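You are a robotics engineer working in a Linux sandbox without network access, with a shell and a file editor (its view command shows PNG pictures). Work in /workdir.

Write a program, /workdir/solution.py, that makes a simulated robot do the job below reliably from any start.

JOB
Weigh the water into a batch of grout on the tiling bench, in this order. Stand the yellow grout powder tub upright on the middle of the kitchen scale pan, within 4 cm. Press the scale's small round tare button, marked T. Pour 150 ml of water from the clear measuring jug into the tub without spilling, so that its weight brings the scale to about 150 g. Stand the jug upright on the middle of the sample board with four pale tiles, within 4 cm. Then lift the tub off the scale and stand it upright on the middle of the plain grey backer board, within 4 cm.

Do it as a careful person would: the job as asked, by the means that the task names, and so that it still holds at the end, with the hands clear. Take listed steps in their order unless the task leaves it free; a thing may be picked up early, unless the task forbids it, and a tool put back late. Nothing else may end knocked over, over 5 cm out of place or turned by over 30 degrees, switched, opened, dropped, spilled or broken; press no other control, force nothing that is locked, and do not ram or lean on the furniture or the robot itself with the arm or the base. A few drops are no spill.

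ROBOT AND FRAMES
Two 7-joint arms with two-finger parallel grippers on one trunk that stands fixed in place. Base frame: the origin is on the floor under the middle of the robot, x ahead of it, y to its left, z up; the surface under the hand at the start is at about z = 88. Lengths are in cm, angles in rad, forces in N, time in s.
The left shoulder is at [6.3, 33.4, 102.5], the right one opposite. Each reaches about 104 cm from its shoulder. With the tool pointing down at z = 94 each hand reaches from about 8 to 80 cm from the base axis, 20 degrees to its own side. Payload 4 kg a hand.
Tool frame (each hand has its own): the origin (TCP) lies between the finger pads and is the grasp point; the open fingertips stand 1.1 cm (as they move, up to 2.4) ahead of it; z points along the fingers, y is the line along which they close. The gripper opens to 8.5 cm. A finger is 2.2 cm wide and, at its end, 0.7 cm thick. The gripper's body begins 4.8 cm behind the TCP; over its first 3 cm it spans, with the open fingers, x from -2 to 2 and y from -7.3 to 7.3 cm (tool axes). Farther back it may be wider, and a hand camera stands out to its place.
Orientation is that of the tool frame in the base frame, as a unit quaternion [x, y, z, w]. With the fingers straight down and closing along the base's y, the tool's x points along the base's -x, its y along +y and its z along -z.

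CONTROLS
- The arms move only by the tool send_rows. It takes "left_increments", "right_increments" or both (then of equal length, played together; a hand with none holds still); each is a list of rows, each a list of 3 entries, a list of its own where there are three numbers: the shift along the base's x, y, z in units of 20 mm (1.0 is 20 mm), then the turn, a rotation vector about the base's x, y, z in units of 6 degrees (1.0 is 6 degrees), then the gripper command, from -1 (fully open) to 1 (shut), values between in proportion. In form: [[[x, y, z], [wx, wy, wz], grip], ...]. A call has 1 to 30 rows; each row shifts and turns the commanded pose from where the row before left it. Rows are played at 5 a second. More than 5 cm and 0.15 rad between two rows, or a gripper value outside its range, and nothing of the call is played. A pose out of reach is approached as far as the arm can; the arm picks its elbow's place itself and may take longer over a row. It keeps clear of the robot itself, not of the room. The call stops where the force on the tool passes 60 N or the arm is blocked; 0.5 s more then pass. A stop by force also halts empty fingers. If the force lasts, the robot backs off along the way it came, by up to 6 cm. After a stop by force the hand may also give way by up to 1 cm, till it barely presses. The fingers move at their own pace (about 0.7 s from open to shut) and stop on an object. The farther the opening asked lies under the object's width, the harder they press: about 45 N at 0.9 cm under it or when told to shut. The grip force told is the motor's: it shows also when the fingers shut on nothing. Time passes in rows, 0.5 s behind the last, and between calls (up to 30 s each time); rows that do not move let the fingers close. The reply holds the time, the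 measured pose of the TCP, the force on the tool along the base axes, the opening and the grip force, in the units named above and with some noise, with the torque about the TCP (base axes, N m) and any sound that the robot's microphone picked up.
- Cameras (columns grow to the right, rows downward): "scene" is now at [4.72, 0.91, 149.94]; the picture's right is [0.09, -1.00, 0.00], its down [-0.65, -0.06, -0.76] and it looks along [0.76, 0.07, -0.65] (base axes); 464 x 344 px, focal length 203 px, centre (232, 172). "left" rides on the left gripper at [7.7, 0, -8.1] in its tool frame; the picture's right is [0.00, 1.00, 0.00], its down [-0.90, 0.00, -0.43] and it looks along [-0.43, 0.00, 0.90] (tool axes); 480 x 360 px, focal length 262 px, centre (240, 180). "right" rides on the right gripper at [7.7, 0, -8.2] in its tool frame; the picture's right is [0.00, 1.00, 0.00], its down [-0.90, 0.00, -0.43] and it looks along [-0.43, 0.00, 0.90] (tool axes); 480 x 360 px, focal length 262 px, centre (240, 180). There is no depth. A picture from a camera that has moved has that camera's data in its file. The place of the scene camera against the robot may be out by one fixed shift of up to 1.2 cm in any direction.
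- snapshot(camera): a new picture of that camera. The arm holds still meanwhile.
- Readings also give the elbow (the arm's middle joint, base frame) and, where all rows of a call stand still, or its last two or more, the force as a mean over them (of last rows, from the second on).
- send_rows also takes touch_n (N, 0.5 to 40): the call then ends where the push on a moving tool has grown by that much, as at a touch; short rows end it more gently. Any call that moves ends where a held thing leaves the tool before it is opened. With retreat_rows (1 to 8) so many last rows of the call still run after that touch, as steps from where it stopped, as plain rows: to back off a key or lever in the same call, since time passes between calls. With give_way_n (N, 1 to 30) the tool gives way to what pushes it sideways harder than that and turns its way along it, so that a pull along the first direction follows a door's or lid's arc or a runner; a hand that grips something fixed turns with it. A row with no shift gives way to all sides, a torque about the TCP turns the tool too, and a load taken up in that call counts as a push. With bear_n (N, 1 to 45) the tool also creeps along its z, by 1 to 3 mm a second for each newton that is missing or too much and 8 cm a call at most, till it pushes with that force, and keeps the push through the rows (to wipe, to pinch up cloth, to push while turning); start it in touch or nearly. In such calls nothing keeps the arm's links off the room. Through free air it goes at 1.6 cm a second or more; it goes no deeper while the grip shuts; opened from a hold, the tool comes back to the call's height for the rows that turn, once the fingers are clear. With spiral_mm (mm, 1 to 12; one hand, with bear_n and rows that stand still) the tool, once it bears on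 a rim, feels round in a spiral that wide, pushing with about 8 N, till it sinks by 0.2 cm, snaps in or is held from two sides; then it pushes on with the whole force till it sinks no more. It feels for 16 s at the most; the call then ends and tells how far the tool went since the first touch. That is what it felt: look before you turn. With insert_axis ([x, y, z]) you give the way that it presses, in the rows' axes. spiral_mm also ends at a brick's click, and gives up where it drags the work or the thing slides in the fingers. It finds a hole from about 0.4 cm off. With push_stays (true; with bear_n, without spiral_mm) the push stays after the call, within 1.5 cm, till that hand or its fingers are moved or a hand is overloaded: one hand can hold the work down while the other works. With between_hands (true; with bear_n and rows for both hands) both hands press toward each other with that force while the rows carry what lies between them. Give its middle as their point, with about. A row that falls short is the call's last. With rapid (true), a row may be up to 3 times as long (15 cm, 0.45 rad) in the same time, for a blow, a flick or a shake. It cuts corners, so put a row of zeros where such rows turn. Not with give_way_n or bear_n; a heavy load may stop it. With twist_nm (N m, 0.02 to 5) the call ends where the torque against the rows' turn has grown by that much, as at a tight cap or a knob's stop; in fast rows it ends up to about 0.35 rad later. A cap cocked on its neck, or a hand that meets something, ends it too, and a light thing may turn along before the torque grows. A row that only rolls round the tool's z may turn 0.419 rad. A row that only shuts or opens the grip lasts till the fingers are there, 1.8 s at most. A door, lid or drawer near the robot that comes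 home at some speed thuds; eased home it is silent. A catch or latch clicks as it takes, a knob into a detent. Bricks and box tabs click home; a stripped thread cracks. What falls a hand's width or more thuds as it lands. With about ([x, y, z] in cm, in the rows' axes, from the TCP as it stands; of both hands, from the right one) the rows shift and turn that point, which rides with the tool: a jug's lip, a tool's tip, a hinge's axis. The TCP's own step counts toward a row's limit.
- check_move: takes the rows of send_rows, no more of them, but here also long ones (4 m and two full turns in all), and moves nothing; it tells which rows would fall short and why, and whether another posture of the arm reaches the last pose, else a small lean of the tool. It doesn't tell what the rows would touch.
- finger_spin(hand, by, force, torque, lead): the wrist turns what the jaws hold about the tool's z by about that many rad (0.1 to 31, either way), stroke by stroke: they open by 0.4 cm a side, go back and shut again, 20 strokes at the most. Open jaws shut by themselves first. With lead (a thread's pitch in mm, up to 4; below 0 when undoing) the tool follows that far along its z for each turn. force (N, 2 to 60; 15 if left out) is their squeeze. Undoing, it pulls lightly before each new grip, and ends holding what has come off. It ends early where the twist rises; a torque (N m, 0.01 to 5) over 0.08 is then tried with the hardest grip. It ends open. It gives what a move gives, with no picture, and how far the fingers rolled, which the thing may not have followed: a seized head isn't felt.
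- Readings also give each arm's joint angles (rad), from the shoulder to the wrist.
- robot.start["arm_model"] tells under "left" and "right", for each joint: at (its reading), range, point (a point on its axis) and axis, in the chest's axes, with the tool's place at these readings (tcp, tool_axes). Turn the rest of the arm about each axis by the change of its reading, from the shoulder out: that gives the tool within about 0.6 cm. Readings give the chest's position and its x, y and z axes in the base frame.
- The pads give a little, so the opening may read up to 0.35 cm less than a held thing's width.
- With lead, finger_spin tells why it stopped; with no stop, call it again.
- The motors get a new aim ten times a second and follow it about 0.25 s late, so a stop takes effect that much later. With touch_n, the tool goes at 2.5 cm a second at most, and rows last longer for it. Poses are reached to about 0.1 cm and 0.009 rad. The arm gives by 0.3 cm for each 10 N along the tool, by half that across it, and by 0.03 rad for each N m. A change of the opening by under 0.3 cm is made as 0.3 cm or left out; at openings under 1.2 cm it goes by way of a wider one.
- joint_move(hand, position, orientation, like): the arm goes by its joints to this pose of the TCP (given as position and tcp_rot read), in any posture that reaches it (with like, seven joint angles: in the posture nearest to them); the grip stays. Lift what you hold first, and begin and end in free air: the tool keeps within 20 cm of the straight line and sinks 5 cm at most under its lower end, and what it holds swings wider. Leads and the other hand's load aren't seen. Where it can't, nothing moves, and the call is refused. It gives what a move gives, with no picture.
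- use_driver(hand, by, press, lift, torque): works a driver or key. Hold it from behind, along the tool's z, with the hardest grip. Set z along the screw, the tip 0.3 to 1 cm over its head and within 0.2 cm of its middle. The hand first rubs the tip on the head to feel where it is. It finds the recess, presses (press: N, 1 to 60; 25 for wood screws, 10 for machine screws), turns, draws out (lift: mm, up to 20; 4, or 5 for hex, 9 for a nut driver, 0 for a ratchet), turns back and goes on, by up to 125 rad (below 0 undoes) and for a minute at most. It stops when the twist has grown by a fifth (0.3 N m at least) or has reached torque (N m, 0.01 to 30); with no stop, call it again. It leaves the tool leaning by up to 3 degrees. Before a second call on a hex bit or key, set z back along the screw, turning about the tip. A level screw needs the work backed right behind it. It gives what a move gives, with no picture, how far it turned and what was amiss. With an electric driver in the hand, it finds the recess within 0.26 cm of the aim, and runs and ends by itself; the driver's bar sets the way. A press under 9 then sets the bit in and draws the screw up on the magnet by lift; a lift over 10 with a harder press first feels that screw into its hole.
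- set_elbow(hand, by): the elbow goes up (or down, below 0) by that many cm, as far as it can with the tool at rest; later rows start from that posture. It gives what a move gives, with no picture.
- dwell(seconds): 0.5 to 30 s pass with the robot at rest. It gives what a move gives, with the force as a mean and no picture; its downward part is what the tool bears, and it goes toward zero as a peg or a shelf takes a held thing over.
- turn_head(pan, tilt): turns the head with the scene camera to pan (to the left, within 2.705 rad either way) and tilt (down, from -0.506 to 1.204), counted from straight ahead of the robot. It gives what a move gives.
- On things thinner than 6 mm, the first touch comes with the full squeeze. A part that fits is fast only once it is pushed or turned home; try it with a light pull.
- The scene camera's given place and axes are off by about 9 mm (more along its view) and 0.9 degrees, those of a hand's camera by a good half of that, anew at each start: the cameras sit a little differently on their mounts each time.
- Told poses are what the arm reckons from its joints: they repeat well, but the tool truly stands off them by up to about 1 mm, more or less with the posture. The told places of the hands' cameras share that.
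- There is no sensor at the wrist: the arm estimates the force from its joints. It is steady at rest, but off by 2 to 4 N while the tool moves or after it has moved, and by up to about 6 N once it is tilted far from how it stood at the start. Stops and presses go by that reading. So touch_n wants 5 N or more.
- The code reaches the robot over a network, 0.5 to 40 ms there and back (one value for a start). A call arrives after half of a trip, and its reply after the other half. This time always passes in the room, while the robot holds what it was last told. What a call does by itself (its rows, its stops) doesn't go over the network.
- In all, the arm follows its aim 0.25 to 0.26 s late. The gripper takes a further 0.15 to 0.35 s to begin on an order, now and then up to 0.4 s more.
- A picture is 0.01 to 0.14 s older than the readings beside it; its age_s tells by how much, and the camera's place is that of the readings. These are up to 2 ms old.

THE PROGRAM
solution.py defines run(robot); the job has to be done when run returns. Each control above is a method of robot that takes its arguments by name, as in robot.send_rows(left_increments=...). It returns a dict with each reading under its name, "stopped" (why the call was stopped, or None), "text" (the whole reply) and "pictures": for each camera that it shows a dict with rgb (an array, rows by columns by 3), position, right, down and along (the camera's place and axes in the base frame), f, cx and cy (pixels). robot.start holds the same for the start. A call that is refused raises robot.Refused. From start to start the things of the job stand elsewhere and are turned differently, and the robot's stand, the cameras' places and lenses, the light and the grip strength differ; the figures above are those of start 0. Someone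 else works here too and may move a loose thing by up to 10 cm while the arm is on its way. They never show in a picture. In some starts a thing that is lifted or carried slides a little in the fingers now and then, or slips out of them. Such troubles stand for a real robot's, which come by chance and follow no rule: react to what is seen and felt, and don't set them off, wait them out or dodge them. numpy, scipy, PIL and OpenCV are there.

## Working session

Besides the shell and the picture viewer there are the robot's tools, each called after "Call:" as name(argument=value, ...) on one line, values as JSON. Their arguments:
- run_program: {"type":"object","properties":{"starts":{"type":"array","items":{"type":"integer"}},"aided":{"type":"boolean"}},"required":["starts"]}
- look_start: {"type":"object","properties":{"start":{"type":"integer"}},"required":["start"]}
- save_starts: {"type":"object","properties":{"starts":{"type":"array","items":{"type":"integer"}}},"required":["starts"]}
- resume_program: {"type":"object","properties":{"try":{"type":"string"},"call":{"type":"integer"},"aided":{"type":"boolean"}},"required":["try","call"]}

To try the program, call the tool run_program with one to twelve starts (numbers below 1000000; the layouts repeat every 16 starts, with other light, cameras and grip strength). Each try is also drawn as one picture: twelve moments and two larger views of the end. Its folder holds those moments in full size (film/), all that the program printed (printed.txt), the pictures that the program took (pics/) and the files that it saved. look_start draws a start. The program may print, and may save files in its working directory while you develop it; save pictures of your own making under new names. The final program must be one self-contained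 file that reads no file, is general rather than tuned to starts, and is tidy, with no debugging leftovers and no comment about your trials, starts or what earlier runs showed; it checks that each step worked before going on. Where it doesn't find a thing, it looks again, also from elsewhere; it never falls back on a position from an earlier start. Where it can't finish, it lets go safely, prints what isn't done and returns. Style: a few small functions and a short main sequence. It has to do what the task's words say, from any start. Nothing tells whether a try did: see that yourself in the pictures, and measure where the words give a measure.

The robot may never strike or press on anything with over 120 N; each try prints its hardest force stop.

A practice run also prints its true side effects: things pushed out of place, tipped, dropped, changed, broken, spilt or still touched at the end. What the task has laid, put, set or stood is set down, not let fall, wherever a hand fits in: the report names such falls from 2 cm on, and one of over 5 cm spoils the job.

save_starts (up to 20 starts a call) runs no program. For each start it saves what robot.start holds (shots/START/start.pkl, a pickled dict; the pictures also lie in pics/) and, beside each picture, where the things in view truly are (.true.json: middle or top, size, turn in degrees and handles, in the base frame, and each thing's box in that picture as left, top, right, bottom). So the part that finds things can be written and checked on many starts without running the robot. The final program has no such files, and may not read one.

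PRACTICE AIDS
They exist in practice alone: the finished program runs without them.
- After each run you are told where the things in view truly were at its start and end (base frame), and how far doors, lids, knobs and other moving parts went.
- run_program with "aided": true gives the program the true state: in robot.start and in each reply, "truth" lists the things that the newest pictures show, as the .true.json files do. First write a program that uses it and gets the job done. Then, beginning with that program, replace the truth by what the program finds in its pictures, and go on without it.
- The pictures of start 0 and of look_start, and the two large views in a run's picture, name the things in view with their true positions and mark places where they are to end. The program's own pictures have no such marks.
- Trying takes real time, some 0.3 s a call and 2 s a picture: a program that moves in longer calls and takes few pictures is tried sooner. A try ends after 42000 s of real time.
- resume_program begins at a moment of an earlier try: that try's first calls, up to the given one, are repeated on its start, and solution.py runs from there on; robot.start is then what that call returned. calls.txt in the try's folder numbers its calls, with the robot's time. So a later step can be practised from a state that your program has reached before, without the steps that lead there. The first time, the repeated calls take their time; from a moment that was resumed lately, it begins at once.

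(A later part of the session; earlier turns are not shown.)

Call:
run_program(starts=[2016,2019,2021,2025,2026,2027,2028,2029])

```text
start 2016: the simulator could not run this start; take another

start 2019: the program ran to its end; ended at 392 s after 273 calls; force stops 0; side effects: none; picture: runs/025_start2019/film.png
truly, at the start (base frame, cm): grout powder tub middle [80.3, 3.2, 94.0], turned 90.0 degrees; kitchen scale pan top [47.4, -32.2, 89.8], turned -90.0 degrees; kitchen scale tare button middle [37.0, -37.7, 89.9], slid to -0.0 (shut 0.0, open 0.2); measuring jug middle [37.4, -14.1, 95.2], turned -176.0 degrees; tiled sample board middle [46.2, 16.8, 89.0], turned 81.0 degrees; backer board middle [74.0, -39.2, 88.6], turned 90.0 degrees; grout sponge middle [42.0, 60.0, 90.5]; kitchen scale middle [45.6, -32.2, 88.9], turned -90.0 degrees; adhesive tub middle [69.6, 70.0, 93.3], turned -90.0 degrees; tile snapper carriage middle [49.6, -53.0, 100.6], slid to 0.0 (shut 0.0, open 34.5); notched trowel middle [69.6, 33.8, 91.0], turned 105.0 degrees
truly, at the end (base frame, cm): grout powder tub middle [73.7, -38.8, 95.2], turned -23.0 degrees; kitchen scale pan top [47.4, -32.2, 89.8], turned -90.0 degrees; kitchen scale tare button middle [37.0, -37.7, 89.9], slid to -0.0 (shut 0.0, open 0.2); measuring jug middle [45.1, 16.2, 97.2], turned -179.0 degrees; tiled sample board middle [46.2, 16.8, 89.0], turned 81.0 degrees; backer board middle [74.0, -39.2, 88.6], turned 90.0 degrees; tile snapper carriage middle [49.6, -53.0, 100.6], slid to 0.0 (shut 0.0, open 34.5); tile snapper lever middle [56.1, -72.2, 103.5], turned to -0.0 degrees (shut 0.0, open 32.0); scoring wheel middle [49.6, -53.0, 94.4], slid to -0.0 (shut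 0.0, open 0.6); grout sponge middle [42.0, 60.0, 90.5]; corner fixing block middle [76.1, -54.8, 129.5], turned -91.0 degrees; corner fixing block middle [76.1, -54.8, 122.2], turned -90.0 degrees; lever connector middle [76.7, -62.6, 121.7], turned -2.0 degrees; marked tile middle [33.1, -77.0, 88.4], turned 90.0 degrees; lever connector middle [76.7, -47.0, 129.0], turned 1.0 degrees; lever connector middle [76.7, -47.0, 121.7], turned 2.0 degrees
truly, parts that move: kitchen scale tare button slides from 0 (shut) to 2 (open) mm: -0 at the start, -0 to 1.7 on the way, -0 at the end; tile snapper carriage slides from 0 (shut) to 345 (open) mm: 0 at the start, 0 to 0 on the way, 0 at the end; tile snapper lever turns from 0 (shut) to 32 (open) degrees: -0 at the start, -0 to -0 on the way, -0 at the end; scoring wheel slides from 0 (shut) to 6 (open) mm: -0 at the start, -0 to -0 on the way, -0 at the end; bottom left bits cabinet drawer slides from 0 (shut) to 125 (open) mm: 0 at the start, 0 to 0 on the way, 0 at the end; third left bits cabinet drawer slides from 0 (shut) to 125 (open) mm: 0 at the start, 0 to 0 on the way, 0 at the end; bottom second bits cabinet drawer slides from 0 (shut) to 125 (open) mm: 0 at the start, 0 to 0 on the way, 0 at the end
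The scale shows 160 g.

start 2021: the program ran to its end; ended at 461 s after 322 calls; force stops 0; side effects: none; picture: runs/025_start2021/film.png
truly, at the start (base frame, cm): grout powder tub middle [69.0, -4.5, 94.0], turned -102.0 degrees; kitchen scale pan top [47.4, -37.5, 89.8], turned -90.0 degrees; kitchen scale tare button middle [37.0, -43.0, 89.9], slid to -0.0 (shut 0.0, open 0.2); measuring jug middle [49.2, -10.5, 95.2], turned -47.0 degrees; tiled sample board middle [37.8, 22.1, 89.0], turned 78.0 degrees; backer board middle [71.4, -39.9, 88.6], turned -79.0 degrees; grout sponge middle [42.0, 55.0, 90.5]; kitchen scale middle [45.6, -37.5, 88.9], turned -90.0 degrees; tile snapper carriage middle [49.6, -58.0, 100.6], slid to 0.0 (shut 0.0, open 34.5); scoring wheel middle [49.6, -58.0, 94.4], slid to -0.0 (shut 0.0, open 0.6); corner fixing block middle [76.1, -40.5, 122.2], turned -90.0 degrees; corner fixing block middle [76.1, -40.4, 129.5], turned -87.0 degrees
truly, at the end (base frame, cm): grout powder tub middle [71.3, -40.3, 95.2], turned -111.0 degrees; kitchen scale pan top [47.4, -37.5, 89.8], turned -90.0 degrees; kitchen scale tare button middle [37.0, -43.0, 89.9], slid to -0.0 (shut 0.0, open 0.2); measuring jug middle [38.6, 22.8, 97.2], turned 20.0 degrees; tiled sample board middle [37.8, 22.1, 89.0], turned 78.0 degrees; backer board middle [71.4, -39.9, 88.6], turned -80.0 degrees; tile snapper carriage middle [49.6, -58.0, 100.6], slid to 0.0 (shut 0.0, open 34.5); scoring wheel middle [49.6, -58.0, 94.4], slid to -0.0 (shut 0.0, open 0.6); tile snapper lever middle [56.1, -77.3, 103.5], turned to -0.0 degrees (shut 0.0, open 32.0); grout sponge middle [42.0, 55.0, 90.5]; corner fixing block middle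 [76.1, -59.9, 129.5], turned -91.0 degrees; corner fixing block middle [76.1, -59.8, 122.2], turned -90.0 degrees; lever connector middle [76.7, -52.1, 129.0], turned 1.0 degrees; lever connector middle [76.7, -52.1, 121.7], turned 2.0 degrees; lever connector middle [76.7, -48.2, 129.0], turned 2.0 degrees; lever connector middle [76.7, -48.2, 121.7], turned 3.0 degrees
truly, parts that move: kitchen scale tare button slides from 0 (shut) to 2 (open) mm: -0 at the start, -0 to 1.6 on the way, -0 at the end; tile snapper carriage slides from 0 (shut) to 345 (open) mm: 0 at the start, 0 to 0 on the way, 0 at the end; scoring wheel slides from 0 (shut) to 6 (open) mm: -0 at the start, -0 to -0 on the way, -0 at the end; tile snapper lever turns from 0 (shut) to 32 (open) degrees: -0 at the start, -0 to -0 on the way, -0 at the end; bottom left bits cabinet drawer slides from 0 (shut) to 125 (open) mm: 0 at the start, 0 to 0 on the way, 0 at the end; third left bits cabinet drawer slides from 0 (shut) to 125 (open) mm: 0 at the start, 0 to 0 on the way, 0 at the end; bottom second bits cabinet drawer slides from 0 (shut) to 125 (open) mm: 0 at the start, 0 to 0 on the way, 0 at the end; bottom third bits cabinet drawer slides from 0 (shut) to 125 (open) mm: 0 at the start, 0 to 0 on the way, 0 at the end
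The scale shows 149 g.

start 2025: the program ran to its end; ended at 417 s after 297 calls; force stops 0; side effects: none; picture: runs/025_start2025/film.png
truly, at the start (base frame, cm): grout powder tub middle [78.7, -11.0, 94.0], turned -109.0 degrees; kitchen scale pan top [47.4, -33.6, 89.8], turned -90.0 degrees; kitchen scale tare button middle [37.0, -39.1, 89.9], slid to -0.0 (shut 0.0, open 0.2); measuring jug middle [46.3, -12.7, 95.2], turned 111.0 degrees; tiled sample board middle [43.8, 21.5, 89.0], turned -99.0 degrees; backer board middle [74.0, -40.6, 88.6], turned 90.0 degrees; kitchen scale middle [45.6, -33.6, 88.9], turned -90.0 degrees; tile snapper carriage middle [49.6, -53.0, 100.6], slid to 0.0 (shut 0.0, open 34.5); scoring wheel middle [49.6, -53.0, 94.4], slid to -0.0 (shut 0.0, open 0.6); corner fixing block middle [76.1, -35.4, 122.2], turned -90.0 degrees; corner fixing block middle [76.1, -35.4, 129.5], turned -87.0 degrees; corner fixing block middle [76.1, -35.4, 136.8], turned -93.0 degrees; lever connector middle [76.7, -43.2, 129.0], turned 2.0 degrees
truly, at the end (base frame, cm): grout powder tub middle [73.7, -40.9, 95.2], turned -85.0 degrees; kitchen scale pan top [47.4, -33.6, 89.8], turned -90.0 degrees; kitchen scale tare button middle [37.0, -39.1, 89.9], slid to -0.0 (shut 0.0, open 0.2); measuring jug middle [45.0, 22.1, 97.2], turned 32.0 degrees; tiled sample board middle [43.8, 21.5, 89.0], turned -99.0 degrees; backer board middle [74.0, -40.6, 88.6], turned 90.0 degrees; tile snapper carriage middle [49.6, -53.0, 100.6], slid to 0.0 (shut 0.0, open 34.5); tile snapper lever middle [56.1, -72.2, 103.5], turned to -0.0 degrees (shut 0.0, open 32.0); scoring wheel middle [49.6, -53.0, 94.4], slid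 to -0.0 (shut 0.0, open 0.6); grout sponge middle [42.0, 60.0, 90.5]; corner fixing block middle [76.1, -54.8, 129.5], turned -91.0 degrees; corner fixing block middle [76.1, -54.8, 122.2], turned -90.0 degrees; lever connector middle [76.7, -66.4, 129.0], turned 0.0 degrees; lever connector middle [76.7, -66.4, 121.7], turned -2.0 degrees; marked tile middle [33.1, -77.0, 88.4], turned 90.0 degrees; lever connector middle [76.7, -47.0, 129.0], turned 1.0 degrees
truly, parts that move: kitchen scale tare button slides from 0 (shut) to 2 (open) mm: -0 at the start, -0 to 1.5 on the way, -0 at the end; tile snapper carriage slides from 0 (shut) to 345 (open) mm: 0 at the start, 0 to 0 on the way, 0 at the end; scoring wheel slides from 0 (shut) to 6 (open) mm: -0 at the start, -0 to -0 on the way, -0 at the end; tile snapper lever turns from 0 (shut) to 32 (open) degrees: -0 at the start, -0 to -0 on the way, -0 at the end; bottom left bits cabinet drawer slides from 0 (shut) to 125 (open) mm: 0 at the start, 0 to 0 on the way, 0 at the end; third left bits cabinet drawer slides from 0 (shut) to 125 (open) mm: 0 at the start, 0 to 0 on the way, 0 at the end; bottom second bits cabinet drawer slides from 0 (shut) to 125 (open) mm: 0 at the start, 0 to 0 on the way, 0 at the end; second left bits cabinet drawer slides from 0 (shut) to 125 (open) mm: 0 at the start, 0 to 0 on the way, 0 at the end
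The scale shows 156 g.

start 2026: the simulator could not run this start; take another

start 2027: the simulator could not run this start; take another

start 2028: the program ran to its end; ended at 413 s after 296 calls; force stops 0; side effects: none; picture: runs/025_start2028/film.png
truly, at the start (base frame, cm): grout powder tub middle [82.2, 14.3, 94.0], turned 10.0 degrees; kitchen scale pan top [47.4, -12.6, 89.8], turned -90.0 degrees; kitchen scale tare button middle [37.0, -18.1, 89.9], slid to -0.0 (shut 0.0, open 0.2); measuring jug middle [43.2, 9.0, 95.2], turned -147.0 degrees; tiled sample board middle [41.6, 37.4, 89.0], turned 90.0 degrees; backer board middle [76.8, -19.0, 88.6], turned -99.0 degrees; kitchen scale middle [45.6, -12.6, 88.9], turned -90.0 degrees
truly, at the end (base frame, cm): grout powder tub middle [76.7, -19.4, 95.2], turned -23.0 degrees; kitchen scale pan top [47.4, -12.6, 89.8], turned -90.0 degrees; kitchen scale tare button middle [37.0, -18.1, 89.9], slid to -0.0 (shut 0.0, open 0.2); measuring jug middle [42.9, 38.5, 97.2], turned 52.0 degrees; tiled sample board middle [41.6, 37.4, 89.0], turned 90.0 degrees; backer board middle [76.8, -19.0, 88.6], turned -99.0 degrees; tile snapper carriage middle [49.6, -48.0, 100.6], slid to 0.0 (shut 0.0, open 34.5); tile snapper lever middle [56.1, -67.2, 103.5], turned to -0.0 degrees (shut 0.0, open 32.0); scoring wheel middle [49.6, -48.0, 94.4], slid to -0.0 (shut 0.0, open 0.6); grout sponge middle [42.0, 65.0, 90.5]; marked tile middle [33.1, -72.0, 88.4], turned 90.0 degrees; lever connector middle [76.7, -61.4, 129.0], turned 0.0 degrees; lever connector middle [76.7, -61.4, 121.7], turned -2.0 degrees; corner fixing block middle [76.1, -49.8, 129.5], turned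 -91.0 degrees; corner fixing block middle [76.1, -49.8, 122.2], turned -90.0 degrees; lever connector middle [76.7, -42.0, 129.0], turned 1.0 degrees
truly, parts that move: kitchen scale tare button slides from 0 (shut) to 2 (open) mm: -0 at the start, -0 to 1.6 on the way, -0 at the end; tile snapper carriage slides from 0 (shut) to 345 (open) mm: 0 at the start, 0 to 0 on the way, 0 at the end; scoring wheel slides from 0 (shut) to 6 (open) mm: -0 at the start, -0 to -0 on the way, -0 at the end; tile snapper lever turns from 0 (shut) to 32 (open) degrees: -0 at the start, -0 to -0 on the way, -0 at the end; bottom left bits cabinet drawer slides from 0 (shut) to 125 (open) mm: 0 at the start, 0 to 0 on the way, 0 at the end; third left bits cabinet drawer slides from 0 (shut) to 125 (open) mm: 0 at the start, 0 to 0 on the way, 0 at the end; second left bits cabinet drawer slides from 0 (shut) to 125 (open) mm: 0 at the start, 0 to 0 on the way, 0 at the end; bottom second bits cabinet drawer slides from 0 (shut) to 125 (open) mm: 0 at the start, 0 to 0 on the way, 0 at the end
The scale shows 149 g.

start 2029: the program ran to its end; ended at 505 s after 340 calls; force stops 0; side effects: none; picture: runs/025_start2029/film.png
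truly, at the start (base frame, cm): grout powder tub middle [69.3, 1.4, 94.0], turned 81.0 degrees; kitchen scale pan top [42.4, -27.8, 89.8], turned -90.0 degrees; kitchen scale tare button middle [32.0, -33.3, 89.9], slid to -0.0 (shut 0.0, open 0.2); measuring jug middle [43.5, 0.5, 95.2], turned -83.0 degrees; tiled sample board middle [39.5, 28.4, 89.0], turned -93.0 degrees; backer board middle [67.3, -34.0, 88.6], turned -77.0 degrees; kitchen scale middle [40.6, -27.8, 88.9], turned -90.0 degrees; tile snapper carriage middle [44.6, -53.0, 100.6], slid to 0.0 (shut 0.0, open 34.5); corner fixing block middle [71.1, -35.5, 122.2], turned -90.0 degrees; corner fixing block middle [71.1, -35.4, 129.5], turned -87.0 degrees; scoring wheel middle [44.6, -53.0, 94.4], slid to -0.0 (shut 0.0, open 0.6)
truly, at the end (base frame, cm): grout powder tub middle [67.7, -33.6, 95.2], turned 72.0 degrees; kitchen scale pan top [42.4, -27.8, 89.8], turned -90.0 degrees; kitchen scale tare button middle [32.0, -33.3, 89.9], slid to -0.0 (shut 0.0, open 0.2); measuring jug middle [40.5, 29.5, 97.2], turned 39.0 degrees; tiled sample board middle [39.5, 28.4, 89.0], turned -93.0 degrees; backer board middle [67.3, -34.0, 88.6], turned -77.0 degrees; tile snapper carriage middle [44.6, -53.0, 100.6], slid to 0.0 (shut 0.0, open 34.5); tile snapper lever middle [51.1, -72.3, 103.5], turned to -0.0 degrees (shut 0.0, open 32.0); scoring wheel middle [44.6, -53.0, 94.4], slid to -0.0 (shut 0.0, open 0.6); corner fixing block middle [71.1, -54.9, 129.5], turned -91.0 degrees; corner fixing block middle [71.1, -54.8, 122.2], turned -90.0 degrees; grout sponge middle [37.0, 60.0, 90.5]; lever connector middle [71.7, -66.5, 129.0], turned 0.0 degrees; lever connector middle [71.7, -66.5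, 121.7], turned -2.0 degrees; lever connector middle [71.7, -47.1, 129.0], turned 1.0 degrees; lever connector middle [71.7, -47.1, 121.7], turned 2.0 degrees
truly, parts that move: kitchen scale tare button slides from 0 (shut) to 2 (open) mm: -0 at the start, -0 to 1.5 on the way, -0 at the end; tile snapper carriage slides from 0 (shut) to 345 (open) mm: 0 at the start, 0 to 0 on the way, 0 at the end; scoring wheel slides from 0 (shut) to 6 (open) mm: -0 at the start, -0 to -0 on the way, -0 at the end; tile snapper lever turns from 0 (shut) to 32 (open) degrees: -0 at the start, -0 to -0 on the way, -0 at the end; bottom third bits cabinet drawer slides from 0 (shut) to 125 (open) mm: 0 at the start, 0 to 0 on the way, 0 at the end; third third bits cabinet drawer slides from 0 (shut) to 125 (open) mm: 0 at the start, 0 to 0 on the way, 0 at the end; bottom right bits cabinet drawer slides from 0 (shut) to 125 (open) mm: 0 at the start, 0 to 0 on the way, 0 at the end; bottom left bits cabinet drawer slides from 0 (shut) to 125 (open) mm: 0 at the start, 0 to 0 on the way, 0 at the end
The scale shows 153 g.
```

```bash
cd /workdir; md5sum solution.py final_v2.py
for r in runs/025_start2016 runs/025_start2026 runs/025_start2027; do echo $r "dir" $(stat -c %y $r | cut -c12-19) "last pic" $(stat -c %y $r/pics | cut -c12-19) $(ls $r/pics/*.png | tail -3 | xargs -n1 basename) "|" $(cat $r/printed.txt); done
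for r in runs/025_start2019 runs/025_start2021 runs/025_start2025 runs/025_start2028 runs/025_start2029; do echo $r "last pic" $(stat -c %y $r/pics | cut -c12-19); done
timeout 500 python dev/c2.py runs/025_
```

```text
fc65c0d112199d5c84bb892b8d78d22d  solution.py
fc65c0d112199d5c84bb892b8d78d22d  final_v2.py
runs/025_start2016 dir 03:17:51 last pic 06:23:19 252_left.png 253_left.png 259_left.png | The scale shows 150 g.
runs/025_start2026 dir 03:18:26 last pic 07:02:25 259_left.png 267_scene.png 268_scene.png | The scale shows 150 g.
runs/025_start2027 dir 03:18:29 last pic 06:50:23 262_left.png 270_scene.png 271_scene.png | The scale shows 153 g.
runs/025_start2019 last pic 08:51:11
runs/025_start2021 last pic 08:25:00
runs/025_start2025 last pic 08:04:45
runs/025_start2028 last pic 08:22:27
runs/025_start2029 last pic 08:35:25
2016 tub off pan middle 0.7 | first 0 last [94, 110, 118, 130, 130, 138, 145]
     llrrsrslsrslslssslsllslslslsllssrrrslsrslsllslslsls#lslslslslslslssrsrrrlll
2019 tub off pan middle 0.3 | first 0 last [108, 118, 124, 127, 132, 141, 144]
     llrrslsrslslssslsllslslslslslslsllssrrrslsrslsllslslsls#lslslslslslssrsrrrlllsssrsrrsrsrsrsrsrrss
2021 tub off pan middle 0.6 | first 0 last [104, 117, 119, 124, 132, 138, 145]
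     llrrslsrsrslsssrsrrrsslsllslslslslslsllssrrrslssrsrslsrslsllslslslsls#lslslslslslslssrsrrrlllsssrsrrsrsrsrsrrss
2025 tub off pan middle 0.6 | first 0 last [94, 106, 111, 119, 128, 136, 144]
     llrrslsrslslssslsllslslslslslsllssrrrslssrsrslsrslsllslslsls#lslslslslslssrsrrrlllsssrsrrsrsrsrsrsrrss
2026 tub off pan middle 0.5 | first 0 last [69, 88, 105, 119, 129, 135, 146]
     llrrslsrsrslssslsllslslslslsllssrrrslsrslsllslslslsls#lslslslslslslslslssrsrrrlllss
2027 tub off pan middle 0.6 | first 0 last [95, 107, 113, 121, 131, 136, 144]
     llrrslsrslslssslsllslslslslslslsllssrrrslsrslsllslslslsls#lslslslslslslslssrsrrrlllss
2028 tub off pan middle 0.4 | first None last [None, None, None, None, 141, None, None]
     llrrsrsrslslssslsllslslslslslsllssrrrsrsslslsrsrslsllslslsls#lslslslslssrsrrrlllsssrsrrsrsrsrsrsrrss
2029 tub off pan middle 0.4 | first 0 last [105, 111, 115, 126, 135, 136, 144]
     llrrsrslsrslslssslsllslslslslslsllssrrrsrssrsrsrsrslsllslslsllsslsrslsllslsls#lslslslslslssrsrrrlllsssrsrrsrsrsrsrrss
```

```bash
cd /workdir; for r in runs/024_* runs/025_*; do [ -f $r/calls.txt ] && echo $r $(awk '{print $4}' $r/calls.txt | sort | uniq -c | tr -s ' \n' ' '); done; awk 'NF>4' runs/024_*/calls.txt runs/025_*/calls.txt | head -20 | cut -c1-200
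```

```text
runs/024_start2002 15 check_move 2 dwell 30 joint_move 126 send_rows 131 snapshot 1 turn_head
runs/024_start2004 12 check_move 2 dwell 24 joint_move 116 send_rows 123 snapshot 1 turn_head
runs/024_start2006 11 check_move 2 dwell 22 joint_move 112 send_rows 116 snapshot 1 turn_head
runs/024_start2007 13 check_move 2 dwell 26 joint_move 119 send_rows 124 snapshot 1 turn_head
runs/024_start2008 14 check_move 2 dwell 28 joint_move 125 send_rows 130 snapshot 1 turn_head
runs/024_start2015 15 check_move 2 dwell 28 joint_move 126 send_rows 129 snapshot 1 turn_head
runs/025_start2019 12 check_move 2 dwell 24 joint_move 113 send_rows 121 snapshot 1 turn_head
runs/025_start2021 15 check_move 2 dwell 30 joint_move 140 send_rows 134 snapshot 1 turn_head
runs/025_start2025 14 check_move 2 dwell 28 joint_move 127 send_rows 125 snapshot 1 turn_head
runs/025_start2028 14 check_move 2 dwell 27 joint_move 126 send_rows 125 snapshot 1 turn_head
runs/025_start2029 18 check_move 2 dwell 36 joint_move 143 send_rows 140 snapshot 1 turn_head
```

```bash
cd /workdir && md5sum solution.py final_v2.py && python -m py_compile solution.py && wc -l solution.py && grep -nE "open\(|truth|pickle|imwrite|\.save\(" solution.py; ls -d runs/024_* runs/025_* 2>/dev/null; for d in runs/024_* runs/025_*; do if [ -f "$d/printed.txt" ]; then echo "== $d"; tail -n 6 "$d/printed.txt"; fi; done
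```

```text
fc65c0d112199d5c84bb892b8d78d22d  solution.py
fc65c0d112199d5c84bb892b8d78d22d  final_v2.py
1286 solution.py
runs/024_start2002
runs/024_start2004
runs/024_start2006
runs/024_start2007
runs/024_start2008
runs/024_start2010
runs/024_start2013
runs/024_start2015
runs/025_start2016
runs/025_start2019
runs/025_start2021
runs/025_start2025
runs/025_start2026
runs/025_start2027
runs/025_start2028
runs/025_start2029
== runs/024_start2002
The scale shows 156 g.
== runs/024_start2004
The scale shows 149 g.
== runs/024_start2006
The scale shows 154 g.
== runs/024_start2007
The scale shows 154 g.
== runs/024_start2008
The scale shows 159 g.
== runs/024_start2010
The scale shows 154 g.
== runs/024_start2013
== runs/024_start2015
The scale shows 162 g.
== runs/025_start2016
The scale shows 150 g.
== runs/025_start2019
The scale shows 160 g.
== runs/025_start2021
The scale shows 149 g.
== runs/025_start2025
The scale shows 156 g.
== runs/025_start2026
The scale shows 150 g.
== runs/025_start2027
The scale shows 153 g.
== runs/025_start2028
The scale shows 149 g.
== runs/025_start2029
The scale shows 153 g.
```

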